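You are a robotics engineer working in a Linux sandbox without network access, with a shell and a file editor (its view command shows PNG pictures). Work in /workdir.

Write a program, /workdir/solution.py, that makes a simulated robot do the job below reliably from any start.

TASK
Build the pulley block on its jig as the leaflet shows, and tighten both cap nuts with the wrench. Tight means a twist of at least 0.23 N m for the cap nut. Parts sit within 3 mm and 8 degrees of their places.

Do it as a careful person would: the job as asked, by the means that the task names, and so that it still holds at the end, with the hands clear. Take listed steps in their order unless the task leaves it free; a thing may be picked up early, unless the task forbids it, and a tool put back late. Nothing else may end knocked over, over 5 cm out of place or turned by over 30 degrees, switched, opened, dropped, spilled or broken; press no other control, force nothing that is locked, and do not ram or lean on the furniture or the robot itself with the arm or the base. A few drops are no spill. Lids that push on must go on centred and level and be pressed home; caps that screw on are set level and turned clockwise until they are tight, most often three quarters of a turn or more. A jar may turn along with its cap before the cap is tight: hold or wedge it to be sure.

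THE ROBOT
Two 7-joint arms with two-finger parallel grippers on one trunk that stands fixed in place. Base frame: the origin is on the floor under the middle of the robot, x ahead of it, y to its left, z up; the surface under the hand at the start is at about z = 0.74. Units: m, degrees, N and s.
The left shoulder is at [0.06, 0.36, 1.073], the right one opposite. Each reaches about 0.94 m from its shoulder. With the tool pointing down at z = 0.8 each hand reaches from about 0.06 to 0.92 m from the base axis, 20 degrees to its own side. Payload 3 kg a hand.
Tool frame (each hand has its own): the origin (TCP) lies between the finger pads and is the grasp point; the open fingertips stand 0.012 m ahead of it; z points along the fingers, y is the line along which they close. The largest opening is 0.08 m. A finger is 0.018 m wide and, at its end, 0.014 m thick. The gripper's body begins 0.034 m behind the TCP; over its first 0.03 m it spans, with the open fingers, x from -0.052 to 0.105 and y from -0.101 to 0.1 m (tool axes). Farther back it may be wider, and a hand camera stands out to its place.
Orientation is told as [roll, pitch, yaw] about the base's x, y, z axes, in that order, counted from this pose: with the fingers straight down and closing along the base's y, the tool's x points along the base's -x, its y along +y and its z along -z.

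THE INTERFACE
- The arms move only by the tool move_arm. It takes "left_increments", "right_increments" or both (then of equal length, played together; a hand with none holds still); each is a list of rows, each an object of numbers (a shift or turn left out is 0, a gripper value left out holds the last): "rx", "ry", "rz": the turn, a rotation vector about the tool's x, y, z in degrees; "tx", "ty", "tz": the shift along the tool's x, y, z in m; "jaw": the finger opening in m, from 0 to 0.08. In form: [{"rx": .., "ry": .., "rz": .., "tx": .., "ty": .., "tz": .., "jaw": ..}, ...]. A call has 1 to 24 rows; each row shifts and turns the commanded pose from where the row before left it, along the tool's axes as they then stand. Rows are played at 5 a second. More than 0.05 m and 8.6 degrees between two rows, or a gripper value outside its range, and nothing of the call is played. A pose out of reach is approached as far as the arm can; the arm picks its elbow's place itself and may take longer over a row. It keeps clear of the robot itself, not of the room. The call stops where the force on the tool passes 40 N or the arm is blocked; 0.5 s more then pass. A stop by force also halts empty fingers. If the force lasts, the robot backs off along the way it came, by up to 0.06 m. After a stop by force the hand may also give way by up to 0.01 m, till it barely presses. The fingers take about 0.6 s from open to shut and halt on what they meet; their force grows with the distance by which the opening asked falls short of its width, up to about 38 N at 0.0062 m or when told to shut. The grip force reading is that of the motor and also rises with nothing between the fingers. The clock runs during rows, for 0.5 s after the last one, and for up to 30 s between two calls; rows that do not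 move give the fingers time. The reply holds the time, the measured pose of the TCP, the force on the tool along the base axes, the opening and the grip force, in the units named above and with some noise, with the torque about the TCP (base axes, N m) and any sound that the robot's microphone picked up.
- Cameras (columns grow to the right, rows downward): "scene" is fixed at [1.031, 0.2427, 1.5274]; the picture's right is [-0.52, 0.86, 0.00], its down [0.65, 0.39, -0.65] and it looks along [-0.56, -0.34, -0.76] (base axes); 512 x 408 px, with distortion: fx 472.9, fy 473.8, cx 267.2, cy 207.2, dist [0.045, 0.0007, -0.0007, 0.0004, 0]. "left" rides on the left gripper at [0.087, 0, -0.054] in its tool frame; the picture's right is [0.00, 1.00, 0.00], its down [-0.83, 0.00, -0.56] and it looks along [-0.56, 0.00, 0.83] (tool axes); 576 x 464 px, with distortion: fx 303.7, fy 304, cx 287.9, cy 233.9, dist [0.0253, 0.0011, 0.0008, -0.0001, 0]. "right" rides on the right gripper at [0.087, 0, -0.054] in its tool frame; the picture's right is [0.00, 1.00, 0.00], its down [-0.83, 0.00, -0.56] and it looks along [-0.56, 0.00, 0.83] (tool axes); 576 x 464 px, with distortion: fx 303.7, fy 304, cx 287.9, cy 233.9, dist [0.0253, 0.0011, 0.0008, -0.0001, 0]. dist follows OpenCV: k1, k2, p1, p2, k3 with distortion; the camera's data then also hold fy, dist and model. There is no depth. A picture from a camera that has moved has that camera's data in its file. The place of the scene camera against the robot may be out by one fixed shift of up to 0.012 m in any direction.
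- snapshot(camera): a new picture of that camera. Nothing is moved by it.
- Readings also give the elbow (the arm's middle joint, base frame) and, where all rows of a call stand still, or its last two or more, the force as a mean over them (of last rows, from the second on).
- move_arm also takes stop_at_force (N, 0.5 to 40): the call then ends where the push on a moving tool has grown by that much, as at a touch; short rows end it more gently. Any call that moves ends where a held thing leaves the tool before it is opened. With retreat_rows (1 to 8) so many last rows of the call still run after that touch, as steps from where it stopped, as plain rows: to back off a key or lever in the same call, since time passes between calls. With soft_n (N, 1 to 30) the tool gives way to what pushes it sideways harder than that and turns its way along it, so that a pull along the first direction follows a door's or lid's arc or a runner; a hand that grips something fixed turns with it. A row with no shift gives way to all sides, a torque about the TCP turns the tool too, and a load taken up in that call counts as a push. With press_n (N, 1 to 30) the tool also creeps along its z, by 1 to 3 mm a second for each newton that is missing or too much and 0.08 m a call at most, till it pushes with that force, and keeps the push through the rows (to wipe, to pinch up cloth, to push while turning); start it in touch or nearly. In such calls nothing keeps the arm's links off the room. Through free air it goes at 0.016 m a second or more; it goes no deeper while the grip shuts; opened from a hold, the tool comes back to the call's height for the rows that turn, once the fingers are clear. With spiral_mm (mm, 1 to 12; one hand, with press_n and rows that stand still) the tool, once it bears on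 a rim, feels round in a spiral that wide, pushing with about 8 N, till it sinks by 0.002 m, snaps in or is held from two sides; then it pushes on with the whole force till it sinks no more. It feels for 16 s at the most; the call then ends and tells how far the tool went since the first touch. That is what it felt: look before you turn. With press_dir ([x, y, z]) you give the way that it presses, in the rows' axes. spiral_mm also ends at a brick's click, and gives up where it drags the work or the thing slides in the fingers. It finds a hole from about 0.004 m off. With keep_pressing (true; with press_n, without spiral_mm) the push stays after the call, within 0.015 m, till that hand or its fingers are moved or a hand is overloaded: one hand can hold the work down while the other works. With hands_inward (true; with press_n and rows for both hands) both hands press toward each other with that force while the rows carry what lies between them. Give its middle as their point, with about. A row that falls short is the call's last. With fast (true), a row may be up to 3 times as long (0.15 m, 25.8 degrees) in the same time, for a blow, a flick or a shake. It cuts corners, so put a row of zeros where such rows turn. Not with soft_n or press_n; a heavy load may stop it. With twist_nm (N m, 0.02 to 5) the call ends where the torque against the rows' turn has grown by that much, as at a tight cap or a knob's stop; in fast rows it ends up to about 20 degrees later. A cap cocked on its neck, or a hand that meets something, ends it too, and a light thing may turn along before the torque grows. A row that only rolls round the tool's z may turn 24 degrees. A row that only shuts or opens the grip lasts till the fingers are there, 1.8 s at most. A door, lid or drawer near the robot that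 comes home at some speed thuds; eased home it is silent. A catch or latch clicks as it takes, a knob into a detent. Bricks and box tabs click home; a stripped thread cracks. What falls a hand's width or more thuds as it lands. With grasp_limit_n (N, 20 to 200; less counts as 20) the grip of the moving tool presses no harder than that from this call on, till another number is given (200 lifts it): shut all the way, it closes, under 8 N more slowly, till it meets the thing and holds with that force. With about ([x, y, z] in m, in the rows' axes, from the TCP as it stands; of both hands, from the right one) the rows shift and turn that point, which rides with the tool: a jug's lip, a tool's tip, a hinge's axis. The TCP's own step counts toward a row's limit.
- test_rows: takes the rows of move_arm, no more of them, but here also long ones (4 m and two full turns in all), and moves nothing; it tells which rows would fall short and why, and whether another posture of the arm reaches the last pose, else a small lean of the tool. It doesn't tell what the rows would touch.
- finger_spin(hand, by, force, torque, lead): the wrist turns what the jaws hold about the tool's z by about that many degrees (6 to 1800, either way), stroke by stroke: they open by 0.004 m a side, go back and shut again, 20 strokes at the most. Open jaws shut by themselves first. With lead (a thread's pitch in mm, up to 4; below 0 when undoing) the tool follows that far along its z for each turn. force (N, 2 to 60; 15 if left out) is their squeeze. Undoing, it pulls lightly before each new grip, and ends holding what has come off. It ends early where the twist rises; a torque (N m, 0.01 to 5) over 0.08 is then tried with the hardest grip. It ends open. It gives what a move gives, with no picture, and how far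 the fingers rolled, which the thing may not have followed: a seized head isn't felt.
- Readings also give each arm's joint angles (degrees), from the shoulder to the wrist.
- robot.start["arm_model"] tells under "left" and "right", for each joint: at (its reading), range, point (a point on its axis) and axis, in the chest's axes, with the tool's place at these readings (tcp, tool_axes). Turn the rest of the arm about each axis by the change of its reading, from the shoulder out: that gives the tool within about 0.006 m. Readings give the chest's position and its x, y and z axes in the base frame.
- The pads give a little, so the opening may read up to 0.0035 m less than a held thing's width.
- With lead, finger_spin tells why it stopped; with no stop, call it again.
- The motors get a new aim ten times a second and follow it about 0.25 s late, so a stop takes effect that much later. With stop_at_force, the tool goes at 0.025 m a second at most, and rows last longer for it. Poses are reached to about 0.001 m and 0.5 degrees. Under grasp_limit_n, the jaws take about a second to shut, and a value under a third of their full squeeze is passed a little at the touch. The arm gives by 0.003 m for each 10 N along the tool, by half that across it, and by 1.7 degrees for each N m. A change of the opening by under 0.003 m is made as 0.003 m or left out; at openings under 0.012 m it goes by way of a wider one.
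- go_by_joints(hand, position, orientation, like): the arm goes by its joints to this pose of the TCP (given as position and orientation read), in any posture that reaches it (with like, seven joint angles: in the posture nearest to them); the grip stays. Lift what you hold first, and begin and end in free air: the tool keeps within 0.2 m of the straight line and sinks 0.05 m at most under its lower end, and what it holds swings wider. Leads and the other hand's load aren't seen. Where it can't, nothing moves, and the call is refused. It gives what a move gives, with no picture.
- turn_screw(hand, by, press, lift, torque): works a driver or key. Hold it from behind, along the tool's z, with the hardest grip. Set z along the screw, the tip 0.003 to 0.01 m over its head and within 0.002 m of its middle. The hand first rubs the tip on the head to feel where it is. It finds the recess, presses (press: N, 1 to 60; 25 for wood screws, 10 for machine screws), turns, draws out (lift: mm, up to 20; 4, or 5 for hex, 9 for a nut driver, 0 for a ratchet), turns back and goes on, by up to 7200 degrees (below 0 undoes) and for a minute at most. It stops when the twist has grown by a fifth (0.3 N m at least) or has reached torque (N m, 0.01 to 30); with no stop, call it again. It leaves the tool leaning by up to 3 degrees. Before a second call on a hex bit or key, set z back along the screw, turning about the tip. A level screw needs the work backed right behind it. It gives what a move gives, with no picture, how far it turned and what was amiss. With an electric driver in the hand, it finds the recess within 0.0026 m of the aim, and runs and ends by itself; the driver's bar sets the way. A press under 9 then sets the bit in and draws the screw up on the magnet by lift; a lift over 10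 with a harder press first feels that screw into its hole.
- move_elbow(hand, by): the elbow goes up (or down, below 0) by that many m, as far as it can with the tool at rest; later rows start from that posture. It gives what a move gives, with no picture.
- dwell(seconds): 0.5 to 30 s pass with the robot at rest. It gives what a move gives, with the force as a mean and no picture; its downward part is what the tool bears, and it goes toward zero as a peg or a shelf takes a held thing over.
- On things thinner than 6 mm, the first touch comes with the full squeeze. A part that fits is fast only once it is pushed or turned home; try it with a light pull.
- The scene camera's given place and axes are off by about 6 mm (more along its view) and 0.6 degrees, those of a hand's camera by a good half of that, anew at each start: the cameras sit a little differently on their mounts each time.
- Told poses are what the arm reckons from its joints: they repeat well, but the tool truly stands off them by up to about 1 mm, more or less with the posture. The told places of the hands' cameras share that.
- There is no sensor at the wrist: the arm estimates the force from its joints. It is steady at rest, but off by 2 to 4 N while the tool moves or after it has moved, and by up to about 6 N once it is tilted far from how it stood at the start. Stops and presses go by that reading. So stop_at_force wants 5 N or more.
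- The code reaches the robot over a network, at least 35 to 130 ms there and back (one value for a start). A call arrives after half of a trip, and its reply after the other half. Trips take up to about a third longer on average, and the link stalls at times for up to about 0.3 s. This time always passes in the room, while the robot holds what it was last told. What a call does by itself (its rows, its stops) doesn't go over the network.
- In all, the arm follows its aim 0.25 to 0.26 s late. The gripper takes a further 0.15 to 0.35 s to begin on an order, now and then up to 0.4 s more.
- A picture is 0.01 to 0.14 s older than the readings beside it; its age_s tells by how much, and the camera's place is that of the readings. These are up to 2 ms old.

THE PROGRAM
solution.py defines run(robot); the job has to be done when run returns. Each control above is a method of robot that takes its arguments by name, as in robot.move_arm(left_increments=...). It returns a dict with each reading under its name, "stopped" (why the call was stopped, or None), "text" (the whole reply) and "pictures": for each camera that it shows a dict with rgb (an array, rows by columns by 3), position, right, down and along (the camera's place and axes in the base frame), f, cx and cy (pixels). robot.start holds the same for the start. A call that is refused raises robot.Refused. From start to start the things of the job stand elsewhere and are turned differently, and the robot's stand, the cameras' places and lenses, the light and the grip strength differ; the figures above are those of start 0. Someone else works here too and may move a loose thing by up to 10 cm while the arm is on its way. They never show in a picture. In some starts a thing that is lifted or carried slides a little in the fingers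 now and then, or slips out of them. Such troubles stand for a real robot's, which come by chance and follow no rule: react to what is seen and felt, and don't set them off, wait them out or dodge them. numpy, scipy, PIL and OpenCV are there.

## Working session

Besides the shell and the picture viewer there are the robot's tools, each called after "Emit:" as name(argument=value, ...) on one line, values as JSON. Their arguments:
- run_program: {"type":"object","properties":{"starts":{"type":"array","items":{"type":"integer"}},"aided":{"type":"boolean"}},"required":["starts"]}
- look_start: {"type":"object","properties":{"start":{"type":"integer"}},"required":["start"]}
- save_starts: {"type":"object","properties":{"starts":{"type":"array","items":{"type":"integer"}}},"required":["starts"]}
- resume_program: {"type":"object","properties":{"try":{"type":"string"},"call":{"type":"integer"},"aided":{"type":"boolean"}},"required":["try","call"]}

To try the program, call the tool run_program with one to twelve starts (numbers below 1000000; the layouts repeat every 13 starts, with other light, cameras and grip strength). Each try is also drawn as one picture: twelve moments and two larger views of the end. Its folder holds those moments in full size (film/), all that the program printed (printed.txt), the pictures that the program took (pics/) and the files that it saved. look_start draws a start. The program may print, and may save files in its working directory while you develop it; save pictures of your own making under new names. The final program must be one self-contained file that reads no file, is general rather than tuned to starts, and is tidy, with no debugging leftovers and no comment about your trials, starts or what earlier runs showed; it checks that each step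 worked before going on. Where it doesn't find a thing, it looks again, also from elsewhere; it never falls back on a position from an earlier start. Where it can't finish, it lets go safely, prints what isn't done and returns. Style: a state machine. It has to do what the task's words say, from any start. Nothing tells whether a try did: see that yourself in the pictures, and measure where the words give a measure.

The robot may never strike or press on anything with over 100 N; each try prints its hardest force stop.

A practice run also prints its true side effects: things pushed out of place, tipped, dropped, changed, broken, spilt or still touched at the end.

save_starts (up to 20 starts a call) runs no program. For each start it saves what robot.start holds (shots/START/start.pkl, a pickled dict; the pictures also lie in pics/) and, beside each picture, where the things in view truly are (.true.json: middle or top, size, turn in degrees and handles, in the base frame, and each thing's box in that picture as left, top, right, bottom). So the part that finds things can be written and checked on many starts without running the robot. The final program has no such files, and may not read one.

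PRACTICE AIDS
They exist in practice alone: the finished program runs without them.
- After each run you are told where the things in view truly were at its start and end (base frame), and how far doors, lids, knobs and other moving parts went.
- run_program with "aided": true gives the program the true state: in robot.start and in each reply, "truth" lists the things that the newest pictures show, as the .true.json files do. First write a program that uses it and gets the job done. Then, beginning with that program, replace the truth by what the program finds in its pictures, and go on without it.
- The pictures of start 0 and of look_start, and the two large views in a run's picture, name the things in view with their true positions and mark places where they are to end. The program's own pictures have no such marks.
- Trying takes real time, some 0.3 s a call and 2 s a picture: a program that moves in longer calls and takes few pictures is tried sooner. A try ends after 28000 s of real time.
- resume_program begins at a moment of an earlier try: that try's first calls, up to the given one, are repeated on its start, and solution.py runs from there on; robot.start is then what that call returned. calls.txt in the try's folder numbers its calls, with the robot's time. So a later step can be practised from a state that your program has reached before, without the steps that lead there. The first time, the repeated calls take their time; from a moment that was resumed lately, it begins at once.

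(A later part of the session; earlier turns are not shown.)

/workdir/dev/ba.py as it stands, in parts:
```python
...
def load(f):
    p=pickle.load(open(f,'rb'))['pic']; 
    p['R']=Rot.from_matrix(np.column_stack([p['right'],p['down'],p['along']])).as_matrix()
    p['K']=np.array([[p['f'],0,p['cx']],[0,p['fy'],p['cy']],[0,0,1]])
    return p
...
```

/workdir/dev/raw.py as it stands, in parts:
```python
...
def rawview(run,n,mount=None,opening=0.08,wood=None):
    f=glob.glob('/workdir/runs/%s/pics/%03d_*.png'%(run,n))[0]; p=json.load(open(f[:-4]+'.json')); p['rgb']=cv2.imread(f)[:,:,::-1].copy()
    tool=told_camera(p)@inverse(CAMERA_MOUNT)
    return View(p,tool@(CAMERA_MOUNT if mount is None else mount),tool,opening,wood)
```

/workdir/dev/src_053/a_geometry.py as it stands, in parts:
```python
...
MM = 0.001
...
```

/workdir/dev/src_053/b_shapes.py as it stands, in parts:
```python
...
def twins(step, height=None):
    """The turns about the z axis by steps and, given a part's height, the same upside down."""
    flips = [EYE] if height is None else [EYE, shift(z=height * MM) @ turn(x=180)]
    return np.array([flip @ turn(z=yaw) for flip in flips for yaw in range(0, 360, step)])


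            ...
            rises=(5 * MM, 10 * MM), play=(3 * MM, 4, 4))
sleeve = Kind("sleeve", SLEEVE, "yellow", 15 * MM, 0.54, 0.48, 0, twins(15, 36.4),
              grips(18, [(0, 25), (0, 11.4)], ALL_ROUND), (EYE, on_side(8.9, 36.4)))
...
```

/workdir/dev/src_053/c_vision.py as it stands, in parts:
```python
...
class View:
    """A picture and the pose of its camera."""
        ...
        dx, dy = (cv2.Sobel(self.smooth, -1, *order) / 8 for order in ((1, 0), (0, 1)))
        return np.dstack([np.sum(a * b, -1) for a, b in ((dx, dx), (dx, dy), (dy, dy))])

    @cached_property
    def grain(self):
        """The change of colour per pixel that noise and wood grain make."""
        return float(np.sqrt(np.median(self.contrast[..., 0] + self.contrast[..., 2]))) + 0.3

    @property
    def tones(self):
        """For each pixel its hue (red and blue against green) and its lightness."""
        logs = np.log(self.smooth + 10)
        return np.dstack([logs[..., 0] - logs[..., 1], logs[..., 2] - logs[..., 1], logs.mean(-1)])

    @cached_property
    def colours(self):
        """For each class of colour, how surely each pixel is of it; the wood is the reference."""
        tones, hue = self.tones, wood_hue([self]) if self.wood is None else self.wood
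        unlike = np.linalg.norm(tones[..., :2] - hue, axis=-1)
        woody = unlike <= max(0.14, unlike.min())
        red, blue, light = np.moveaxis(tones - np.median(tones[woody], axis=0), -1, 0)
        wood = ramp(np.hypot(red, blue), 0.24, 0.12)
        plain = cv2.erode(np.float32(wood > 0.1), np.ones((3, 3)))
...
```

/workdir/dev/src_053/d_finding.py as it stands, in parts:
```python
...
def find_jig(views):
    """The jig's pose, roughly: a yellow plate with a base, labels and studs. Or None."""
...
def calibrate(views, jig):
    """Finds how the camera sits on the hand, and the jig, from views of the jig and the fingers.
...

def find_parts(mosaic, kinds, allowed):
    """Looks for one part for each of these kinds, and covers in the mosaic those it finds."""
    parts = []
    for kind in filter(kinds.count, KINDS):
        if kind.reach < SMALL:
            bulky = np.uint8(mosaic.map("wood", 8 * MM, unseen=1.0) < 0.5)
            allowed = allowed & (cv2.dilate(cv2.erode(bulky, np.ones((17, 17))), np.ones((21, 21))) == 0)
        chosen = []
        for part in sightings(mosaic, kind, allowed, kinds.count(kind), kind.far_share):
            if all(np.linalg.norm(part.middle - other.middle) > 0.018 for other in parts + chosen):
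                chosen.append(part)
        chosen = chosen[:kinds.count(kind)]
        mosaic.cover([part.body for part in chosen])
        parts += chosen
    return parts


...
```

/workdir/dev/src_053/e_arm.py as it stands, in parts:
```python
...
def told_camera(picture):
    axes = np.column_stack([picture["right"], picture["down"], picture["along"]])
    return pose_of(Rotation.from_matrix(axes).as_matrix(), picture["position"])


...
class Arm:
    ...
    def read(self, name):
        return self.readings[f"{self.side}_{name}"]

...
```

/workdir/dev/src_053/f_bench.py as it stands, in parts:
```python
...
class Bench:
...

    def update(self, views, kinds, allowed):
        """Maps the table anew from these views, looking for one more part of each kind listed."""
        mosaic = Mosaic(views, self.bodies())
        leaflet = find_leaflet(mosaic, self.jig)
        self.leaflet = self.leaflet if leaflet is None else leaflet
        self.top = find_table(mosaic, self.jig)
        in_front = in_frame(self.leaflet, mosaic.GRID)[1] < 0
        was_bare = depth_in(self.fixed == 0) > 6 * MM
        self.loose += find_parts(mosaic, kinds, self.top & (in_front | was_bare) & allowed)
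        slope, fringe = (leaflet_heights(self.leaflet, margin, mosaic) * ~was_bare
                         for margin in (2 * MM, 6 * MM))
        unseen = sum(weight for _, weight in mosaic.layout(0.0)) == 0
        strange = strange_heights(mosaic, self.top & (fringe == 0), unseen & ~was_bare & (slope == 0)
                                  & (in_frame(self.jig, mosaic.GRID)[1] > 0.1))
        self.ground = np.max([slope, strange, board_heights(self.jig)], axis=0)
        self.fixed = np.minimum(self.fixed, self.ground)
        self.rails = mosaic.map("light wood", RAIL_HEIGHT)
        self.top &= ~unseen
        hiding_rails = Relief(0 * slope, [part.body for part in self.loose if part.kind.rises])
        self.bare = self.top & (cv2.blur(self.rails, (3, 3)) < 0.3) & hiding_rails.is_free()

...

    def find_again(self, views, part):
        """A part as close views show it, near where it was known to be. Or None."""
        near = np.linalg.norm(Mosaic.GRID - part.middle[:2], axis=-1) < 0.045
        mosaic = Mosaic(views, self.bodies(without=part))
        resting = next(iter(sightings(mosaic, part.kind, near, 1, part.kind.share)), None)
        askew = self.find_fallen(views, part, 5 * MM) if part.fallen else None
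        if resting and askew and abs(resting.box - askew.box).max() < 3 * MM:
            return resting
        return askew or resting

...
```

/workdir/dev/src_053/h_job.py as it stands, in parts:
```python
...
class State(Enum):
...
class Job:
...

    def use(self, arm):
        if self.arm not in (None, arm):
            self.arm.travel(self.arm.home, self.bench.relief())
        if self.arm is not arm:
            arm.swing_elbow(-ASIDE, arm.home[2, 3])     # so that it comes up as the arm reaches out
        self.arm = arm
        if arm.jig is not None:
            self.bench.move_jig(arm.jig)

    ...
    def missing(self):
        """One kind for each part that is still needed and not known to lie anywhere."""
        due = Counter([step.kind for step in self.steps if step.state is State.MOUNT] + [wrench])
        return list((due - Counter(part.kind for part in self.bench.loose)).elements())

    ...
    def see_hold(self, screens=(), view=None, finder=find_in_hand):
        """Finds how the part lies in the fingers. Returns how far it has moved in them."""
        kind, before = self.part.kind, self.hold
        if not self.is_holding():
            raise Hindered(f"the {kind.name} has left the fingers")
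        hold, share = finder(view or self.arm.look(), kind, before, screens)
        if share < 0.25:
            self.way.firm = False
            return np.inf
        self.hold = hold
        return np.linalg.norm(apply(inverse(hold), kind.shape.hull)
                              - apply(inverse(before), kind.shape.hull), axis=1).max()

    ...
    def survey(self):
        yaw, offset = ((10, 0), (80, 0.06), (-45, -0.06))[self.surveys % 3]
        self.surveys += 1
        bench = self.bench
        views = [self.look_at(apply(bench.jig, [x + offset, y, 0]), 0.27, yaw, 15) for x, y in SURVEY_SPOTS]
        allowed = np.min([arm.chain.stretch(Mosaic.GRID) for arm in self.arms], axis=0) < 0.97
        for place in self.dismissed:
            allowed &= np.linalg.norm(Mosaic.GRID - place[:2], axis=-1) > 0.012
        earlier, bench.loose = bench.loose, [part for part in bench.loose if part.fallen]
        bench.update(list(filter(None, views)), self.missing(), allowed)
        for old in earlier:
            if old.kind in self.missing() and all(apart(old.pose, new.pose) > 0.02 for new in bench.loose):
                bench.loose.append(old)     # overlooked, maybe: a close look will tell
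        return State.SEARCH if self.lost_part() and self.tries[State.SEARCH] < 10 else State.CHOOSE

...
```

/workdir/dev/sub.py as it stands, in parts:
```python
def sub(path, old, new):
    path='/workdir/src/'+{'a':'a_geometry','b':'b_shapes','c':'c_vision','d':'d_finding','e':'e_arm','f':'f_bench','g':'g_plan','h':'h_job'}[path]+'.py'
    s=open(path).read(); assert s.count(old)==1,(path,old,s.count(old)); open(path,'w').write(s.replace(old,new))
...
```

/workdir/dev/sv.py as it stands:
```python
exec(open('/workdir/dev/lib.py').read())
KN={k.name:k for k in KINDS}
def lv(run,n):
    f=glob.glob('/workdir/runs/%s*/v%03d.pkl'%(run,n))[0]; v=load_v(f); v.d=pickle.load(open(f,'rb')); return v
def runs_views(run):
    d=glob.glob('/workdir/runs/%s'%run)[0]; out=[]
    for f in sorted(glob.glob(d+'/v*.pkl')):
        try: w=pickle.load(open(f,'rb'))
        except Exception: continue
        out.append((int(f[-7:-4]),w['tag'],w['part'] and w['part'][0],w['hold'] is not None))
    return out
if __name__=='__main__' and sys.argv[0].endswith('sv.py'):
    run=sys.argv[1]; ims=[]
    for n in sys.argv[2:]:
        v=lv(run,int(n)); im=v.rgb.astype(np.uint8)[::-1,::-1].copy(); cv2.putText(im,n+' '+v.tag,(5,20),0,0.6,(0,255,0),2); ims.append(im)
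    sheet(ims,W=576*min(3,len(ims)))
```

```bash
cd /workdir; sed -n 330,640p src/h_job.py
```

```text
        parts = sorted((part for part in self.bench.loose if part.kind is self.steps[0].kind),
                       key=lambda part: apart(part.pose, self.bench.jig))
        if not parts:
            self.dismissed.clear()
            return State.SURVEY
        at_outset = self.steps[0] is STEPS[0] and self.tries[State.CHOOSE] < 8
        hemmed_in = [part for part in self.bench.loose if at_outset and self.is_hemmed_in(part)]
        self.part, self.clearing, self.inspected = (hemmed_in + parts)[0], bool(hemmed_in), False
        return State.PLAN

    def plan(self):
        part, targets = self.part, self.targets(self.steps[0])

        def ranked(firm):
            ways = picks(self.arms, part, self.bench, firm)
            for way in ways:
                way.cost += 0.7 * (way.arm is not self.arm) + self.mistrust(way.tool)
            return sorted(ways, key=lambda way: way.cost)

        direct = not self.clearing and direct_pick(ranked(targets[0].firm), part, targets,
                                                   self.bench.relief(without=part))
        self.way = direct if direct and self.mistrust(direct.tool) < 6 else next(iter(ranked(False)), None)
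        if not self.inspected:
            return State.INSPECT
        on_table = part.box[0, 2] < TABLE + 3 * MM
        return State.DRAG if self.way is None or self.balks >= (2 if on_table else 5) else State.PICK

    def inspect(self):
        part, bench = self.part, self.bench
        views = self.look_around(part.middle, 0.14 + 0.6 * part.kind.reach, (-60, 30, 120),
                                 self.way and [self.way.arm])
        found = bench.find_again(views, part)
        if found is None:
            if not (part.fallen or part in self.handled):
                self.dismissed.append(part.middle)
            return self.lose()
        part.pose, self.inspected = found.pose, True
        bench.update_around(part, views)
        if self.steps[0].state is State.PUT_BACK and is_near(part.pose, self.wrench_home, 0.025, 15):
            return self.step_done()
        return State.PLAN

    def drag(self):
        part, self.balks = self.part, 0
        futile = [way for place, way in self.drags if np.linalg.norm(place - part.middle) < 12 * MM]
        plan = best_drag(self.arms, part, self.bench, futile)
        if plan is None:
            return self.lose()
        arm, tool, way = plan
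        self.use(arm)
        self.handled.append(part)
        self.drags.append((part.middle, way))
        self.travel(shift(z=self.hover(tool, 0.0)) @ tool, 0.0)
        if arm.feel(tool[2, 3] - 4 * MM, 1.5 * MM) > 12 * MM:
            raise Hindered(f"the hand met something on its way down to the {part.kind.name}")
        start = arm.tool
        arm.slide(shift(*way) @ start, 5 * MM, press_n=TOUCH_N, press_dir=list(-start[2, :3]),
                  stop_at_force=20)
        part.pose = shift(*(arm.tool - start)[:2, 3]) @ part.pose
        arm.rise(30 * MM)
        return self.lose()

    def pick(self):
        part, kind, way, arm = self.part, self.part.kind, self.way, self.way.arm
        self.use(arm)
        self.handled.append(part)
        hover = self.hover(way.tool, way.grip.opening)
        self.travel(shift(z=hover) @ way.tool, way.grip.opening)
        pose, share = refine([arm.look()], kind, part.pose, self.bench.bodies(without=part), 3 * MM, 3)
        if share < 0.75 * kind.share or apart(pose, part.pose) > 4 * MM:
            self.failed.append(way.tool)
            return State.INSPECT
        arm.settle(shift(z=hover) @ way.tool)
        if arm.feel(way.tool[2, 3] - 0.5 * MM) > 6.5 * MM:
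            raise Hindered(f"the hand met something on its way down to the {kind.name}")
        arm.set_jaw(0)
        hold = inverse(part.pose) @ arm.tool
        offset = apply(inverse(arm.tool), (part.pose @ way.grip.frame)[:3, 3])[1]
        on_nut = kind is wrench and any(apart(part.pose, cap.pose) < 4 * MM for cap in self.nuts.values())
        if not (self.is_holding() and (on_nut or arm.rise(12 * MM, pace=4 * MM, stop_at_force=15))):
            raise Hindered(f"the {kind.name} did not come up")
        self.hold, self.balks = hold @ shift(y=offset), 0
        self.bench.remove(part)
        if kind is wrench and self.wrench_home is None:
            self.wrench_home = part.pose
        self.see_hold()
        return State.LIFT_OFF if on_nut else State.CARRY

    def carry(self):
        target = self.target(self.steps[0])
        slipped = np.linalg.norm(step_between(self.way.tool, self.part.pose @ self.hold)[3:])
        firm = self.way.firm and slipped < 14 and camera_gap(self.arm, self.part.kind, self.hold) > 0.026
        ends = not self.clearing and (firm or not target.firm) and self.placings(target)
        if not ends:
            return State.STAGE
        self.end = min(ends, key=lambda end: end.cost + self.mistrust(end.pose @ self.hold))
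        return self.steps[0].state

    def stage(self):
        step, bench = self.last_step(self.part.kind) if self.clearing else (self.steps[0], self.bench)
        ends = self.layings(bench)
        if not ends:
            return State.STAGE
        self.lay_down(stopover(ends, self.arms, self.part, self.targets(step), bench))
        return State.CHOOSE if self.clearing else State.PLAN

    def mount(self):
        arm, seat = self.arm, self.end.pose
        over = shift(z=TABLE + STUD_TOP + 5 * MM - seat[2, 3]) @ seat
        self.travel(over @ self.hold)
        if self.see_hold() > 3 * MM:
            return State.CARRY
        arm.settle(over @ self.hold)
        height = (seat @ self.hold)[2, 3] + self.end.lift + (0 if self.part.kind is nut else 1.5 * MM)
        if arm.feel(height) > 3 * MM and self.is_holding():
            arm.play([{}] * 3, press_n=8, spiral_mm=3, press_dir=list(-arm.tool[2, :3]))
            arm.feel(height)
        if self.see_hold(self.bench.assembly()) > 3 * MM or arm.tool[2, 3] - height > 3 * MM:
            arm.rise((over @ self.hold)[2, 3] - arm.tool[2, 3] + 5 * MM)
            return State.STAGE if self.tries[State.MOUNT] % 3 == 0 else State.CARRY
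        self.let_go()
        return self.leave_on(seat)

    def leave_on(self, seat):
        self.part.pose = seat
        self.bench.mounted.append(self.part)
        return State.CHECK

    def see_on_stud(self, seat):
        """Looks at the part that was mounted last. False if it doesn't show on its stud."""
        part, views = self.part, []
        for yaw in (0, 110, -70):
            views += filter(None, [self.look_at(apply(seat, part.kind.centre), 0.14 + 0.5 * part.kind.reach,
                                                yaw, 0)])
            if len(views) >= 2:
                pose, share = find_on_stud(views, part.kind, seat, self.bench.assembly(without=part))
                is_the_one_below = part.kind is not hook and pose[2, 3] < seat[2, 3] - 1.8 * MM
                if share > 0.88 * part.kind.share and not is_the_one_below:
                    part.pose = pose
                    return True
        return False

    def check(self):
        part, seat = self.part, self.part.pose
        seen = self.see_on_stud(seat)
        miss = step_between(seat, part.pose)
        if seen and abs(miss[2]) < 3 * MM and (part.kind is not hook or abs(miss[5]) < ASKEW):
            return State.SPIN if part.kind is nut else self.step_done()
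        if not seen:
            return self.lose()
        self.bench.remove(part)
        self.bench.loose.append(part)
        self.inspected = part.fallen = True
        return State.PLAN

    def align(self):
        part = self.part = next(part for part in self.bench.mounted if part.kind is hook)
        if not self.see_on_stud(self.nearest_seat(part)):
            return State.ALIGN
        miss = step_between(part.pose, self.nearest_seat(part))[5]
        if abs(miss) < ASKEW:
            return self.step_done()
        way = min(picks(self.arms, Part(hook_by_bow, part.pose), self.bench, True),
                  key=lambda way: way.cost + self.mistrust(way.tool))
        arm, swing = way.arm, part.pose @ turn(z=np.clip(miss, -20, 20)) @ inverse(part.pose)
        self.failed.append(way.tool)
        self.use(arm)
        self.travel(shift(z=self.hover(way.tool, way.grip.opening)) @ way.tool, way.grip.opening)
        if arm.feel(way.tool[2, 3]) < 5 * MM:
            arm.set_jaw(way.grip.width + MM)
            arm.slide(swing @ way.tool, stop_at_force=12)
            arm.set_jaw(way.grip.opening)
        arm.rise(25 * MM)
        return State.ALIGN

    def spin(self):
        part, seat = self.part, self.seat(self.steps[0])
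        tools = shift(*seat[:2, 3], part.pose[2, 3] + 14.5 * MM) @ twins(15) @ DOWN
        relief = self.bench.relief()
        costs = np.array([awkwardness(arm, tools, relief, 0.04) + (arm is not self.arm)
                          + abs(arm.chain.wrist_roll(tools) + 45) / 200 for arm in self.arms])
        which, yaw = np.unravel_index(costs.argmin(), costs.shape)
        self.use(self.arms[which])
        arm, tool = self.arm, tools[yaw]
        tool[:2, 3] = self.seat(self.steps[0])[:2, 3]
        self.travel(shift(z=25 * MM) @ tool, 0.03)
        arm.settle(shift(z=25 * MM) @ tool)
        arm.feel(tool[2, 3])
        stops = 0
        for _ in range(9):
            stopped = arm.call("finger_spin", hand=arm.side, by=1200, force=15, torque=0.07, lead=1.5)
            stops = stops + 1 if stopped and arm.readings["fingers rolled"] < 45 else 0
            if stops == 2:
                break
        arm.rise(30 * MM)
        seat = self.seat(self.steps[0])
        if not self.see_on_stud(seat):
            return self.lose()
        if part.pose[2, 3] - seat[2, 3] > 2.5 * MM:
            return State.SPIN
        part.pose = shift(*seat[:3, 3]) @ turn(z=heading(part.pose[:, 0]))
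        self.nuts[self.steps[0].stud] = part
        return self.step_done()

    def ring_height(self):
        """How far the wrench's ring is seen above its place on the nut; inf if it is not over it."""
        seen = np.isfinite(self.see_hold(self.bench.assembly(), finder=find_pivoted))
        miss = (self.arm.tool @ inverse(self.hold) - self.seat(self.steps[0]))[:3, 3]
        return miss[2] if seen and np.linalg.norm(miss[:2]) < 2 * MM else np.inf

    def fit(self):
        arm, part, ring = self.arm, self.nuts[self.steps[0].stud], self.end.pose
        self.travel(shift(z=22 * MM) @ ring @ self.hold)
        view = arm.look()
        if self.see_hold(view=view) > 3 * MM:
            return State.CARRY
        pose = find_through_ring(view, part.pose, view.tool @ inverse(self.hold))
        miss = wrap(heading(pose[:, 0]) - heading(ring[:, 0]), 60)
        part.pose = part.pose @ turn(z=wrap(heading(pose[:, 0]) - heading(part.pose[:, 0])))
        if abs(miss) > 6:
            return State.CARRY
        ring = shift(*pose[:2, 3], ring[2, 3]) @ turn(z=heading(ring[:, 0]) + miss)
        arm.settle(shift(z=15 * MM) @ ring @ self.hold)
        for start, end, reach, deep_enough in ((12.8, 8.8, 0.9, 12), (8, 0.5, 0.3, 4)):
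            arm.follow([ring @ sway @ self.hold for sway in rocking(start * MM, end * MM, reach * MM, 2)])
            if self.ring_height() > deep_enough * MM:
                return State.LIFT_OFF
        return State.TIGHTEN

    def tighten(self):
        arm, part = self.arm, self.nuts[self.steps[0].stud]
        axis = shift(*(arm.tool @ inverse(self.hold))[:3, 3])

        def twist():
            lever = arm.tool[:3, 3] - axis[:3, 3]
            return arm.read("ft_torque")[2] + np.cross(lever, arm.read("wrist_force"))[2]

        def swing(angle):
            return arm.slide(axis @ turn(z=angle) @ inverse(axis) @ arm.tool)

        start, first, twists = heading(arm.tool[:, 1]), twist(), [0.0]
        while (min(twists[-2:]) < TORQUE and wrap(start - heading(arm.tool[:, 1])) < self.end.swing - 1
               and swing(-3)):
            twists.append(twist() - first)
        self.tight = min(twists[-2:]) >= TORQUE and self.ring_height() < 5 * MM
        part.pose = part.pose @ turn(z=wrap(heading(arm.tool[:, 1]) - start))
        swing(2 + 2 * np.clip(twists[-1], 0, 1.5))
        return State.LIFT_OFF

    def lift_off(self):
        arm = self.arm
        pose = arm.tool @ inverse(self.hold)
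        ring = shift(*pose[:3, 3]) @ turn(z=heading(pose[:, 0]))
        arm.follow([ring @ sway @ self.hold for sway in rocking(0, 6 * MM, 0.5 * MM, 1.5)])
        if self.ring_height() < 15 * MM:
            return State.LIFT_OFF
        arm.rise(12 * MM, pace=4 * MM)
        self.see_hold()
        tight, self.tight = self.tight, False
        return self.step_done() if tight else State.CARRY

    def put_back(self):
        self.lay_down(self.end.pose)
        return State.INSPECT

    def recover(self):
        if self.arm is None:
            return State.PREPARE
        if self.hold is not None and self.is_holding():
            self.failed += [self.end.pose @ self.hold] if self.end else []
            self.arm.rise(20 * MM)
            return State.CARRY
        if self.hold is not None:
            self.part.pose, self.hold = self.arm.tool @ inverse(self.hold), None
        self.arm.set_jaw(self.arm.opening + 9 * MM)
        self.arm.rise(40 * MM)
        if self.hindered is State.PICK:
            self.failed.append(self.way.tool)
            self.balks += 1
        if self.hindered is State.MOUNT and apart(self.part.pose, self.end.pose) < 8 * MM:
            return self.leave_on(self.end.pose)
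        if self.hindered in (State.PREPARE, State.CHECK, State.SPIN, State.ALIGN):
            return self.hindered
        return self.lose() if self.part else State.SURVEY

    def set_aside(self):
        """Lays what is still held on bare wood."""
        for end in self.layings(self.bench)[:1]:
            self.lay_down(end.pose)

    def go_home(self):
        if self.hold is not None:
            self.let_go()
        self.travel(self.arm.home)

    def finish(self):
        for action, is_due in ((self.set_aside, self.hold is not None), (self.go_home, self.arm)):
            try:
                if is_due:
                    action()
            except self.troubles as trouble:
                print(f"While leaving off: {trouble}")
        for step in self.steps:
            print(f"Not done: {step.text}")
        if not self.steps:
            print("The pulley block is built and both nuts are tight.")


def run(robot):
    Job(robot).run()
```

```bash
cd /workdir; cat > /tmp/e.py <<'EOF'
exec(open('dev/sub.py').read())
sub('b','15 * MM, 0.54, 0.48, 0, twins(15, 36.4)','15 * MM, 0.54, 0.43, 0, twins(15, 36.4)')
sub('d','def find_parts(mosaic, kinds, allowed):','def find_parts(mosaic, kinds, allowed, strictness):')
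sub('d','kinds.count(kind), kind.far_share):','kinds.count(kind), strictness * kind.far_share):')
sub('f','def update(self, views, kinds, allowed):','def update(self, views, kinds, allowed, strictness):')
sub('f','self.top & (in_front | was_bare) & allowed)','self.top & (in_front | was_bare) & allowed, strictness)')
sub('f','def find_again(self, views, part):','def find_again(self, views, part, strictness):')
sub('f','near, 1, part.kind.share)), None)','near, 1, strictness * part.kind.share)), None)')
sub('h','''    def use(self, arm):
''','''    @property
    def strictness(self):
        """A soft picture shows fewer edges: fewer are asked for where surveys keep coming to nothing."""
        return np.clip(1.14 - 0.07 * self.tries[State.SURVEY], 0.76, 1)

    def use(self, arm):
''')
sub('h','self.missing(), allowed)','self.missing(), allowed, self.strictness)')
sub('h','bench.find_again(views, part)','bench.find_again(views, part, self.strictness)')
sub('h','if share < 0.75 * kind.share or apart','if share < 0.75 * self.strictness * kind.share or apart')
sub('h','        if share < 0.25:\n','        if share < (0.17 if screens else 0.23):\n')
EOF
python3 /tmp/e.py; grep -n "find_again\|find_parts\|\.update(" src/*.py dev/*.py | head -30; cat src/c_vision.py | sed -n 1,225p
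```

```text
src/d_finding.py:268:def find_parts(mosaic, kinds, allowed, strictness):
src/e_arm.py:162:        self.readings.update(getattr(self.robot, control)(**arguments))
src/f_bench.py:86:        self.loose += find_parts(mosaic, kinds, self.top & (in_front | was_bare) & allowed, strictness)
src/f_bench.py:111:    def find_again(self, views, part, strictness):
src/h_job.py:309:        bench.update(list(filter(None, views)), self.missing(), allowed, self.strictness)
src/h_job.py:366:        found = bench.find_again(views, part, self.strictness)
dev/mkbench.py:10:    j.bench.update(V,[step.kind for step in j.steps if step.state is State.MOUNT]+[wrench],allowed)
dev/rt.py:12:            arm.readings.update({s+'_position':J[a][s][0],s+'_orientation':J[a][s][1],s+'_joint angles':J[a][s][2]})
dev/solution_053.py:1003:def find_parts(mosaic, kinds, allowed):
dev/solution_053.py:1344:        self.readings.update(getattr(self.robot, control)(**arguments))
dev/solution_053.py:1560:        self.loose += find_parts(mosaic, kinds, self.top & (in_front | was_bare) & allowed)
dev/solution_053.py:1585:    def find_again(self, views, part):
dev/solution_053.py:2160:        bench.update(list(filter(None, views)), self.missing(), allowed)
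dev/solution_053.py:2217:        found = bench.find_again(views, part)
dev/surv2.py:13:    big=find_parts(m,[plate,wrench,hook,sheave,sheave,disc],ok); o=[]
dev/survey_test.py:8:    parts=find_parts(m,[plate,wrench,hook,sheave,sheave,disc,sleeve,collar,collar,nut,nut],ok); o=[]


# ---------------------------------------------------------------------------
# Pictures, and fitting shapes to their edges
# ---------------------------------------------------------------------------

SIGHT_STEPS = 0.7 * MM * 1.22 ** np.arange(27)


class View:
    """A picture and the pose of its camera."""

    def __init__(self, picture, camera, tool=None, opening=None, wood=None):
        self.rgb = np.asarray(picture["rgb"], np.float32)
        self.smooth = cv2.GaussianBlur(self.rgb, (0, 0), 0.8)
        self.size = np.array(self.rgb.shape[1::-1])
        self.focal = np.array([picture["f"], picture.get("fy", picture["f"])], float)
        self.centre = np.array([picture["cx"], picture["cy"]], float)
        self.lens = np.array(picture.get("dist", np.zeros(5)), float)
        self.camera, self.tool, self.opening = camera, tool, opening
        self.wood = wood    # the hue of the table in this camera, if it is known

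    def pixels(self, points):
        """Where points that are given in the camera's frame show."""
        flat = np.clip(points[..., :2] / np.maximum(points[..., 2:], 1e-3), -3, 3)
        x, y = flat[..., 0], flat[..., 1]
        k1, k2, p1, p2, k3 = self.lens
        r2 = x * x + y * y
        gain = 1 + r2 * (k1 + r2 * (k2 + r2 * k3))
        bent = np.stack([x * gain + 2 * p1 * x * y + p2 * (r2 + 2 * x * x),
                         y * gain + 2 * p2 * x * y + p1 * (r2 + 2 * y * y)], -1)
        return bent * self.focal + self.centre

    def project(self, points):
        return self.pixels(apply(inverse(self.camera), points))

    def inside(self, pixels, border=3):
        return np.all((pixels > border) & (pixels < self.size - 1 - border), axis=-1)

    def fingers(self):
        return [] if self.tool is None else fingers_at(self.tool, self.opening)

    @cached_property
    def contrast(self):
        """For each pixel, how the colour changes: the terms xx, xy, yy."""
        dx, dy = (cv2.Sobel(self.smooth, -1, *order) / 8 for order in ((1, 0), (0, 1)))
        return np.dstack([np.sum(a * b, -1) for a, b in ((dx, dx), (dx, dy), (dy, dy))])

    @cached_property
    def grain(self):
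        """The change of colour per pixel that noise and wood grain make."""
        return float(np.sqrt(np.median(self.contrast[..., 0] + self.contrast[..., 2]))) + 0.3

    @property
    def tones(self):
        """For each pixel its hue (red and blue against green) and its lightness."""
        logs = np.log(self.smooth + 10)
        return np.dstack([logs[..., 0] - logs[..., 1], logs[..., 2] - logs[..., 1], logs.mean(-1)])

    @cached_property
    def colours(self):
        """For each class of colour, how surely each pixel is of it; the wood is the reference."""
        tones, hue = self.tones, wood_hue([self]) if self.wood is None else self.wood
        unlike = np.linalg.norm(tones[..., :2] - hue, axis=-1)
        woody = unlike <= max(0.14, unlike.min())
        red, blue, light = np.moveaxis(tones - np.median(tones[woody], axis=0), -1, 0)
        wood = ramp(np.hypot(red, blue), 0.24, 0.12)
        plain = cv2.erode(np.float32(wood > 0.1), np.ones((3, 3)))
        near, far = (light - cv2.GaussianBlur(light * plain, (0, 0), blur)
                     / (cv2.GaussianBlur(plain, (0, 0), blur) + 0.01) for blur in (7, 20))
        grey = ramp(blue - red, 0.13, 0.3) * ramp(blue - red, 1.1, 0.8)
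        return {"wood": wood * ramp(far, -0.85, -0.55),
                "light wood": plain * ramp(near, 0.05, 0.2),
                "grey": grey,
                "pale": grey * ramp(far, -0.45, -0.2),
                "dark": ramp(blue - red, 0.05, 0.2) * ramp(far, -0.1, -0.4),
                "yellow": ramp(-blue, 0.1, 0.3) * ramp(red, 0.6, 0.45),
                "red": ramp(red, 0.35, 0.55)}

    def silhouette(self, bodies, grow=2):
        """A mask of where these bodies (shape, pose) show."""
        mask = np.zeros(self.rgb.shape[:2], np.uint8)
        for shape, pose in bodies:
            for corners in shape.corners:
                outline = cv2.convexHull(self.project(apply(pose, corners)).astype(np.int32))
                cv2.fillConvexPoly(mask, outline, 1)
        return cv2.dilate(mask, np.ones((2 * grow + 1,) * 2, np.uint8)) > 0


def wood_hue(views):
    """The hue of the table, from wide views: most of what is warmer than grey is its wood."""
    tones = np.vstack([view.tones[::4, ::4].reshape(-1, 3) for view in views])
    hues = tones[tones[:, 2] >= np.percentile(tones[:, 2], 25), :2]
    warmth = hues[:, 0] - hues[:, 1]
    return np.median(hues[warmth >= min(np.percentile(warmth, 3) + 0.23, warmth.max())], axis=0)


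def ramp(values, zero, one):
    return np.clip((values - zero) / (one - zero), 0, 1).astype(np.float32)


def sample(image, pixels):
    count = pixels.size // 2
    rows = np.resize(pixels.astype(np.float32), (count // 1000 + 1, 1000, 2))
    values = cv2.remap(image, rows, None, cv2.INTER_LINEAR, borderMode=cv2.BORDER_REPLICATE)
    return values.reshape(-1, *image.shape[2:])[:count].reshape(pixels.shape[:-1] + image.shape[2:])


def hidden(points, eye, bodies, depth=0.3 * MM):
    """Which points have one of the bodies (shape, pose) between them and the eye."""
    sight = points[:, None] + unit(eye - points)[:, None] * SIGHT_STEPS[:, None]
    covered = np.zeros(len(points), bool)
    for shape, pose in bodies:
        covered |= (shape.distance(apply(inverse(pose), sight), 2 * MM) < -depth).any(1)
    return covered


def visible_edges(view, shape, pose, screens=()):
    """Edge points in sight (shape's frame), their pixels and their normals in the picture."""
    eye = view.camera[:3, 3]
    points, ways = shape.edges(apply(inverse(pose), eye))
    placed = apply(pose, points)
    pixels = view.project(placed)
    runs = view.project(apply(pose, points + ways * MM)) - pixels
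    keep = view.inside(pixels) & (np.linalg.norm(runs, axis=1) > 0.1)
    keep[keep] = ~hidden(placed[keep], eye, [(shape, pose)])
    keep[keep] = ~hidden(placed[keep], eye, screens, depth=0.0)
    return points[keep], pixels[keep], unit(runs[keep, ::-1] * [1, -1])


def scan(view, shape, poses, screens=()):
    """How well the shape's edges lie on the picture's, at each of some similar poses."""
    points, _, normals = visible_edges(view, shape, poses[len(poses) // 2], screens)
    if len(points) < 8:
        return np.zeros(len(poses))
    skip = len(points) // 120 + 1
    points, (x, y) = np.float32(points[::skip]), np.float32(normals[::skip].T)
    scores = []
    for some in np.array_split(np.float32(inverse(view.camera) @ poses), len(poses) // 3000 + 1):
        xx, xy, yy = np.moveaxis(sample(view.contrast, view.pixels(apply(some, points))), -1, 0)
        across = np.maximum(xx * x * x + 2 * xy * x * y + yy * y * y, 0)
        excess = np.maximum(np.sqrt(across) - np.sqrt(np.maximum(xx + yy - across, 0)), 0)
        scores.append(np.mean(excess / (excess + 2 * view.grain), axis=1))
    return np.concatenate(scores)


def nearest_edges(view, pixels, normals, span):
    """For each pixel: how far along its normal the picture has an edge, and how clear that is."""
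    steps = np.arange(-span - 1.5, span + 1.6, 0.5)
    lines = pixels[:, None] + normals[:, None] * steps[:, None]
    beside = normals[:, None, ::-1] * [1.2, -1.2]
    colours = sum(sample(view.smooth, lines + k * beside) for k in (-1, 0, 1)) / 3
    change = np.linalg.norm(colours[:, 2:] - colours[:, :-2], axis=-1)
    before, middle, after = change[:, :-2], change[:, 1:-1], change[:, 2:]
    clear = middle ** 2 / (middle ** 2 + (3 * view.grain) ** 2)
    merit = np.sqrt(middle) * clear * np.exp(-0.5 * (steps[2:-2] / (0.6 * span)) ** 2)
    merit *= (middle >= before) & (middle >= after)
    best = np.arange(len(pixels)), merit.argmax(1)
    bend = np.maximum(2 * middle[best] - before[best] - after[best], 1e-6)
    offsets = steps[2:-2][best[1]] + np.clip(0.25 * (after[best] - before[best]) / bend, -0.5, 0.5)
    return offsets, clear[best] * (merit[best] > 0)


def fit(arrange, spread, spans=(6, 4, 3, 2, 2)):
    """Finds the parameters with which shapes lie on the edges of pictures.

    arrange(parameters) lists (view, camera, shape, pose, screens); spread tells how far each
    parameter may be from zero. Returns the parameters and the share of edges that were found.
    """
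    spread = np.asarray(spread, float)
    free = np.flatnonzero(spread)
    values, share = np.zeros(len(spread)), 0.0
    for span in spans:
        found = []
        for view, camera, shape, pose, screens in arrange(values):
            view.camera = camera
            points, pixels, normals = visible_edges(view, shape, pose, screens)
            offsets, clear = (nearest_edges(view, pixels, normals, span) if len(points)
                              else np.zeros((2, 0)))
            found.append((points, normals, np.sum(pixels * normals, 1) + offsets, clear))
        clear = np.concatenate([entry[3] for entry in found])
        if len(clear) < 8:
            return values, 0.0

        def misses(trial):
            return np.concatenate([
                np.sum(view.pixels(apply(inverse(camera) @ pose, points)) * normals, 1) - aims
                for (view, camera, _, pose, _), (points, normals, aims, _)
                in zip(arrange(trial), found)])

        miss = misses(values)
        slopes = np.stack([(misses(values + 0.01 * row) - miss) / 0.01
                           for row in np.diag(spread)[free]], 1)
        step = np.zeros(len(free))
        for width in (span, span / 2, span / 3, span / 3):
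            weights = clear / (1 + ((miss + slopes @ step) / width) ** 2) ** 2
            step = -np.linalg.solve(slopes.T * weights @ slopes + np.eye(len(free)),
                                    slopes.T @ (weights * miss) + values[free] / spread[free])
        values[free] += step * spread[free]
        share = float(np.mean(clear * np.exp(-0.5 * (miss + slopes @ step) ** 2)))
    return values, share


def locate(views, shape, pose, search, spread, axes=np.eye(3), screens=(), liking=0.0, pivot=None):
    """Finds a shape near a pose: first on a grid that reaches as far as `search`, then finely.

    Both `search` and `spread` are a shift and a turn in these axes, about the pivot or else the
    shape's middle; `liking` favours the given pose. Returns the pose and the share of edges found.
    """
    middle = np.mean(shape.bounds, axis=0)
    frame = pose_of(axes, apply(pose, middle) if pivot is None else pivot)
    rest = inverse(frame) @ pose
    screens = [[*view.fingers(), *screens] for view in views]
    if np.any(search):
        gap = 2 * min(np.linalg.norm(view.camera[:3, 3] - frame[:3, 3]) / view.focal[0]
                      for view in views)
        angle = min(np.degrees(1.3 * gap / np.linalg.norm(shape.hull - middle, axis=1).max()), 6)
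        steps = grid_of(search, [gap] * 3 + [angle] * 3)
        poses = frame @ steps_as_poses(steps)
        scores = sum(scan(view, shape, poses @ rest, cover) for view, cover in zip(views, screens))
        scores = scores * (1 - liking * np.linalg.norm(steps / np.add(search, 1e-9), axis=1))
        frame = poses[np.argmax(scores)]
    step, share = fit(lambda step: [(view, view.camera, shape, nudged(frame, step) @ rest, cover)
                                    for view, cover in zip(views, screens)], spread, (4, 3, 2, 2))
    return nudged(frame, step) @ rest, share
```

```bash
cd /workdir; cat src/[a-z]_*.py > solution.py; python3 -m py_compile solution.py; awk 'length>108' solution.py; cat dev/raw.py; sed -n 1,30p dev/margins.py; ls -d runs/053* 2>/dev/null || ls
```

```text
exec(open('/workdir/dev/sv.py').read())
def rawview(run,n,mount=None,opening=0.08,wood=None):
    f=glob.glob('/workdir/runs/%s/pics/%03d_*.png'%(run,n))[0]; p=json.load(open(f[:-4]+'.json')); p['rgb']=cv2.imread(f)[:,:,::-1].copy()
    tool=told_camera(p)@inverse(CAMERA_MOUNT)
    return View(p,tool@(CAMERA_MOUNT if mount is None else mount),tool,opening,wood)
exec(open('/workdir/dev/sv.py').read())
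def blurred(v,s):
    if not s: return v
    p=dict(v.picture); p['rgb']=cv2.GaussianBlur(v.rgb,(0,0),s)+np.random.default_rng(0).normal(0,2,v.rgb.shape); p['rgb']=p['rgb'].clip(0,255)
    w=View(p,v.camera,v.tool,v.opening,v.wood); w.d=v.d; return w
if sys.argv[0].endswith('margins.py'):
  rows=[]
  for d in sorted(glob.glob('/workdir/runs/04[123]_start*')+glob.glob('/workdir/runs/039_start*'))[int(sys.argv[1])::2]:
    run=d.split('/')[-1]; L=runs_views(run); groups=[]
    for (tag,p),g in itertools.groupby(L,key=lambda e:(e[1],e[2])):
        g=[e[0] for e in g]
        if tag=='inspect' and len(g)==3: groups.append((p,g))
    for p,g in groups:
        V0=[lv(run,n) for n in g]; w=V0[0].d; kind=KN[p]; mid=Part(kind,w['part'][1]).middle
        scr=[(JIG,w['jig']),(BOLTS,w['jig'])]+[(KN[n].shape,q) for n,q in w['mounted']+w['loose'] if not np.allclose(q,w['part'][1])]
        near=np.linalg.norm(Mosaic.GRID-mid[:2],axis=-1)<.045
        for s in (0,1.0):
            V=[blurred(v,s) for v in V0]; m=Mosaic(V,scr)
            for rest in kind.centred_rests:
                yaws = np.arange(0, 360 if kind.period == 360 else 180, min(np.degrees(6 * MM / kind.reach), 30)) if kind.shows_yaw(rest) else [0]
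                for seed,score in m.matches(kind.shape, rest, kind.colour, kind.level, yaws, near, 0.22, 2, alone=True):
                    vs=m.views_of(kind.shape,seed); pose,share=best_fit(vs,kind,seed,m.screens,9*MM); fill,wood=colouring(vs,kind,pose,m.screens)
                    q=Part(kind,pose)
                    rows.append((run,g[0],p,s,share,score,fill,wood,np.linalg.norm(q.middle-mid),abs(tilt_of(pose)%180-tilt_of(w['part'][1])%180)))
  pickle.dump(rows,open('/tmp/marg%s.pkl'%sys.argv[1],'wb'))
runs/053_start2007
runs/053_start2008
runs/053_start2009
runs/053_start2010
runs/053_start2011
```

```bash
cd /workdir; ls runs/053_start2007/pics | head -24 | tr '\n' ' '; cat > /tmp/c.py <<'EOF'
exec(open('/workdir/dev/raw.py').read())
import re
def bl(v,s,p):
    if not s: return v
    q=dict(p); q['rgb']=(cv2.GaussianBlur(v.rgb,(0,0),s)+np.random.default_rng(0).normal(0,2,v.rgb.shape)).clip(0,255)
    return View(q,v.camera,v.tool,v.opening)
for run in ['053_start2007','053_start2008']:
    fs=sorted(glob.glob('/workdir/runs/%s/pics/*.png'%run))[:16]
    print([f.split('/')[-1] for f in fs])
    sc=[f for f in fs if 'scene' in f][-1]; p=json.load(open(sc[:-4]+'.json')); p['rgb']=cv2.imread(sc)[:,:,::-1].copy()
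    jig=find_jig([View(p,told_camera(p))])
    n0=int(sc.split('/')[-1][:3])
    for k in (1,5):
        for s in (0,0.7,1.2):
            V=[]
            for n,o in zip(range(n0+k,n0+k+4),(.08,.055,.035,.08)):
                v=rawview(run,n,None,o); f=glob.glob('/workdir/runs/%s/pics/%03d_*.json'%(run,n))[0]
                V.append(bl(v,s,json.load(open(f))))
            print(run,k,s,round(calibrate(V,jig)[2],3),round(V[0].grain,2))
EOF
timeout 500 python3 /tmp/c.py
```

```text
000_left.json 000_left.png 000_right.json 000_right.png 000_scene.json 000_scene.png 007_scene.json 007_scene.png 011_left.json 011_left.png 014_left.json 014_left.png 016_left.json 016_left.png 019_left.json 019_left.png 025_right.json 025_right.png 027_right.json 027_right.png 030_right.json 030_right.png 032_right.json 032_right.png ['000_left.png', '000_right.png', '000_scene.png', '007_scene.png', '011_left.png', '014_left.png', '016_left.png', '019_left.png', '025_right.png', '027_right.png', '030_right.png', '032_right.png', '035_right.png', '037_right.png', '040_right.png', '042_right.png']Traceback (most recent call last):
  File "/tmp/c.py", line 17, in <module>
    v=rawview(run,n,None,o); f=glob.glob('/workdir/runs/%s/pics/%03d_*.json'%(run,n))[0]
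  File "<string>", line 3, in rawview
IndexError: list index out of range
```

```bash
cd /workdir; python3 - <<'EOF'
s=open('/tmp/c.py').read()
s=s.replace("n0=int(sc.split('/')[-1][:3])","N=[int(f.split('/')[-1][:3]) for f in fs[fs.index(sc):]]").replace("range(n0+k,n0+k+4)","N[k:k+4]")
open('/tmp/c.py','w').write(s)
EOF
timeout 500 python3 /tmp/c.py
```

```text
['000_left.png', '000_right.png', '000_scene.png', '007_scene.png', '011_left.png', '014_left.png', '016_left.png', '019_left.png', '025_right.png', '027_right.png', '030_right.png', '032_right.png', '035_right.png', '037_right.png', '040_right.png', '042_right.png']
053_start2007 1 0 0.761 3.84
053_start2007 1 0.7 0.73 3.87
053_start2007 1 1.2 0.686 3.73
053_start2007 5 0 0.8 3.81
053_start2007 5 0.7 0.764 3.85
053_start2007 5 1.2 0.715 3.72
['000_left.png', '000_right.png', '000_scene.png', '007_scene.png', '011_left.png', '013_left.png', '016_left.png', '020_left.png', '027_right.png', '030_right.png', '032_right.png', '035_right.png', '038_right.png', '040_right.png', '043_right.png', '045_right.png']
053_start2008 1 0 0.822 3.9
053_start2008 1 0.7 0.782 3.92
053_start2008 1 1.2 0.727 3.77
053_start2008 5 0 0.786 3.9
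053_start2008 5 0.7 0.75 3.96
053_start2008 5 1.2 0.699 3.87
```

```bash
cd /workdir; cp solution.py dev/solution_054.py; rm -rf dev/src_054; cp -r src dev/src_054
```

```text
(no output)
```

Emit:
run_program(starts=[2007,2012,2013,2014,2015])

```text
start 2007: the program ran to its end; ended at 1532 s after 514 calls; force stops 0; side effects: none; picture: runs/054_start2007/film.png
truly, at the start (base frame, m): long axle sleeve middle [0.416, -0.078, 0.758], turned 81.0 degrees; nylon sheave middle [0.768, -0.139, 0.748], turned -72.0 degrees; short collar middle [0.835, -0.1, 0.746], turned 176.0 degrees; nylon sheave middle [0.75, 0.05, 0.748], turned -40.0 degrees; short collar middle [0.542, -0.169, 0.746], turned -31.0 degrees; divider disc middle [0.554, -0.023, 0.741], turned -162.0 degrees; cheek plate middle [0.331, 0.073, 0.748], turned -179.0 degrees; lifting hook middle [0.328, -0.08, 0.747], turned -93.0 degrees; cap nut middle [0.67, -0.009, 0.748], turned 112.0 degrees; cap nut middle [0.618, 0.027, 0.748], turned 14.0 degrees; leaflet middle [0.501, -0.372, 0.873], turned -175.0 degrees; wrench middle [0.385, -0.19, 0.755], turned -180.0 degrees
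truly, at the end (base frame, m): long axle sleeve middle [0.676, -0.13, 0.782], turned -99.0 degrees; nylon sheave middle [0.675, -0.13, 0.772], turned -163.0 degrees; nylon sheave middle [0.676, -0.13, 0.792], turned -10.0 degrees; short collar middle [0.604, -0.13, 0.77], turned -88.0 degrees; divider disc middle [0.676, -0.131, 0.782], turned 18.0 degrees; cheek plate middle [0.64, -0.13, 0.803], turned -1.0 degrees; lifting hook middle [0.566, -0.127, 0.782], turned -180.0 degrees; cap nut middle [0.676, -0.13, 0.815], turned -67.0 degrees; cap nut middle [0.604, -0.13, 0.815], turned 86.0 degrees; leaflet middle [0.501, -0.372, 0.873], turned -175.0 degrees
The pulley block is built and both nuts are tight.

start 2012: the program ran to its end; ended at 1720 s after 591 calls; force stops 0; side effects: none; picture: runs/054_start2012/film.png
truly, at the start (base frame, m): long axle sleeve middle [0.747, 0.075, 0.758], turned 33.0 degrees; nylon sheave middle [0.747, 0.152, 0.748], turned 14.0 degrees; short collar middle [0.815, 0.099, 0.746], turned 77.0 degrees; nylon sheave middle [0.592, 0.091, 0.748], turned 97.0 degrees; short collar middle [0.678, 0.095, 0.746], turned -84.0 degrees; divider disc middle [0.573, 0.218, 0.749], turned 175.0 degrees; cheek plate middle [0.429, 0.184, 0.752], turned 178.0 degrees; lifting hook middle [0.469, 0.046, 0.747], turned 2.0 degrees; cap nut middle [0.854, 0.217, 0.748], turned 3.0 degrees; cap nut middle [0.899, 0.109, 0.748], turned -85.0 degrees; leaflet middle [0.618, -0.213, 0.873], turned -169.0 degrees; wrench middle [0.485, -0.04, 0.755], turned -180.0 degrees
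truly, at the end (base frame, m): nylon sheave middle [0.776, 0.02, 0.772], turned -105.0 degrees; nylon sheave middle [0.776, 0.02, 0.792], turned -23.0 degrees; short collar middle [0.704, 0.02, 0.77], turned 140.0 degrees; divider disc middle [0.776, 0.02, 0.782], turned 85.0 degrees; cheek plate middle [0.74, 0.02, 0.803], turned -1.0 degrees; lifting hook middle [0.666, 0.023, 0.782], turned 180.0 degrees; cap nut middle [0.704, 0.02, 0.815], turned 81.0 degrees; cap nut middle [0.776, 0.02, 0.815], turned 7.0 degrees
The pulley block is built and both nuts are tight.

start 2013: the program ran to its end; ended at 1494 s after 466 calls; force stops 0; side effects: none; picture: runs/054_start2013/film.png
truly, at the start (base frame, m): long axle sleeve middle [0.64, 0.057, 0.758], turned 15.0 degrees; nylon sheave middle [0.692, -0.006, 0.748], turned -73.0 degrees; short collar middle [0.719, 0.125, 0.746], turned 142.0 degrees; nylon sheave middle [0.601, -0.116, 0.748], turned -148.0 degrees; short collar middle [0.684, -0.219, 0.746], turned 155.0 degrees; divider disc middle [0.612, -0.297, 0.751], turned -91.0 degrees; cheek plate middle [0.615, -0.41, 0.752], turned -90.0 degrees; lifting hook middle [0.718, -0.373, 0.747], turned -12.0 degrees; cap nut middle [0.56, -0.206, 0.748], turned 30.0 degrees; cap nut middle [0.561, -0.481, 0.748], turned 100.0 degrees; blue dripper middle [0.6, 0.22, 0.754], turned -90.0 degrees; red dripper middle [0.68, 0.17, 0.754], turned -90.0 degrees; blanking cap middle [0.68, 0.29, 0.75], turned -90.0 degrees; yellow dripper middle [0.6, 0.34, 0.754], turned -90.0 degrees; red dripper middle [0.68, 0.4, 0.754], turned -90.0 degrees
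truly, at the end (base frame, m): long axle sleeve middle [0.78, -0.074, 0.782], turned -74.0 degrees; nylon sheave middle [0.78, -0.074, 0.772], turned 107.0 degrees; nylon sheave middle [0.78, -0.074, 0.792], turned 122.0 degrees; short collar middle [0.78, -0.146, 0.77], turned 65.0 degrees; divider disc middle [0.78, -0.074, 0.782], turned -46.0 degrees; cheek plate middle [0.78, -0.11, 0.803], turned -90.0 degrees; lifting hook middle [0.778, -0.184, 0.782], turned -90.0 degrees; cap nut middle [0.78, -0.074, 0.815], turned -160.0 degrees; cap nut middle [0.78, -0.146, 0.815], turned -101.0 degrees
The pulley block is built and both nuts are tight.

start 2014: the program ran to its end; ended at 1950 s after 669 calls; force stops 0; side effects: none; picture: runs/054_start2014/film.png
truly, at the start (base frame, m): long axle sleeve middle [0.709, -0.033, 0.758], turned -6.0 degrees; nylon sheave middle [0.742, 0.047, 0.748], turned -168.0 degrees; short collar middle [0.835, 0.005, 0.746], turned 101.0 degrees; nylon sheave middle [0.527, 0.129, 0.748], turned 179.0 degrees; short collar middle [0.672, 0.123, 0.746], turned 87.0 degrees; divider disc middle [0.414, 0.185, 0.751], turned -179.0 degrees; cheek plate middle [0.289, 0.221, 0.749], turned 177.0 degrees; lifting hook middle [0.321, 0.072, 0.747], turned 110.0 degrees; cap nut middle [0.737, 0.182, 0.748], turned 69.0 degrees; cap nut middle [0.533, 0.221, 0.748], turned -102.0 degrees; leaflet middle [0.487, -0.208, 0.873], turned 179.0 degrees; wrench middle [0.335, -0.04, 0.755], turned -180.0 degrees
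truly, at the end (base frame, m): nylon sheave middle [0.626, 0.02, 0.792], turned 11.0 degrees; nylon sheave middle [0.626, 0.02, 0.772], turned 29.0 degrees; divider disc middle [0.626, 0.02, 0.782], turned 5.0 degrees; cheek plate middle [0.59, 0.02, 0.803], turned 180.0 degrees; lifting hook middle [0.516, 0.022, 0.782], turned -179.0 degrees; cap nut middle [0.626, 0.02, 0.815], turned 50.0 degrees; cap nut middle [0.554, 0.02, 0.815], turned 57.0 degrees
the first sheave on the sleeve: stopped in row 17 (left hand): the held thing left the tool; the commanded pose is now the measured one
the disc on the sleeve: stopped in row 5 (left hand): the held thing left the tool; the commanded pose is now the measured one
The pulley block is built and both nuts are tight.

start 2015: the program ran to its end; ended at 1600 s after 525 calls; force stops 0; side effects: none; picture: runs/054_start2015/film.png
truly, at the start (base frame, m): long axle sleeve middle [0.744, -0.045, 0.758], turned -119.0 degrees; nylon sheave middle [0.797, -0.117, 0.748], turned 146.0 degrees; short collar middle [0.448, -0.115, 0.746], turned 88.0 degrees; nylon sheave middle [0.747, 0.024, 0.748], turned -42.0 degrees; short collar middle [0.54, -0.184, 0.746], turned -81.0 degrees; divider disc middle [0.451, 0.032, 0.751], turned -180.0 degrees; cheek plate middle [0.34, 0.035, 0.752], turned 180.0 degrees; lifting hook middle [0.577, 0.025, 0.747], turned 79.0 degrees; cap nut middle [0.505, 0.093, 0.748], turned -44.0 degrees; cap nut middle [0.832, -0.033, 0.748], turned 145.0 degrees; leaflet middle [0.606, -0.341, 0.873], turned 175.0 degrees; wrench middle [0.385, -0.19, 0.755], turned -180.0 degrees; red dripper middle [0.92, -0.03, 0.754], turned 180.0 degrees; blue dripper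 middle [0.97, 0.05, 0.754], turned 180.0 degrees
truly, at the end (base frame, m): nylon sheave middle [0.676, -0.13, 0.772], turned -34.0 degrees; nylon sheave middle [0.676, -0.13, 0.792], turned 138.0 degrees; short collar middle [0.604, -0.13, 0.77], turned -171.0 degrees; divider disc middle [0.676, -0.13, 0.782], turned 0.0 degrees; cheek plate middle [0.64, -0.131, 0.803], turned 0.0 degrees; lifting hook middle [0.566, -0.127, 0.782], turned -180.0 degrees; cap nut middle [0.604, -0.13, 0.815], turned -74.0 degrees; cap nut middle [0.676, -0.13, 0.815], turned -110.0 degrees
The pulley block is built and both nuts are tight.
```

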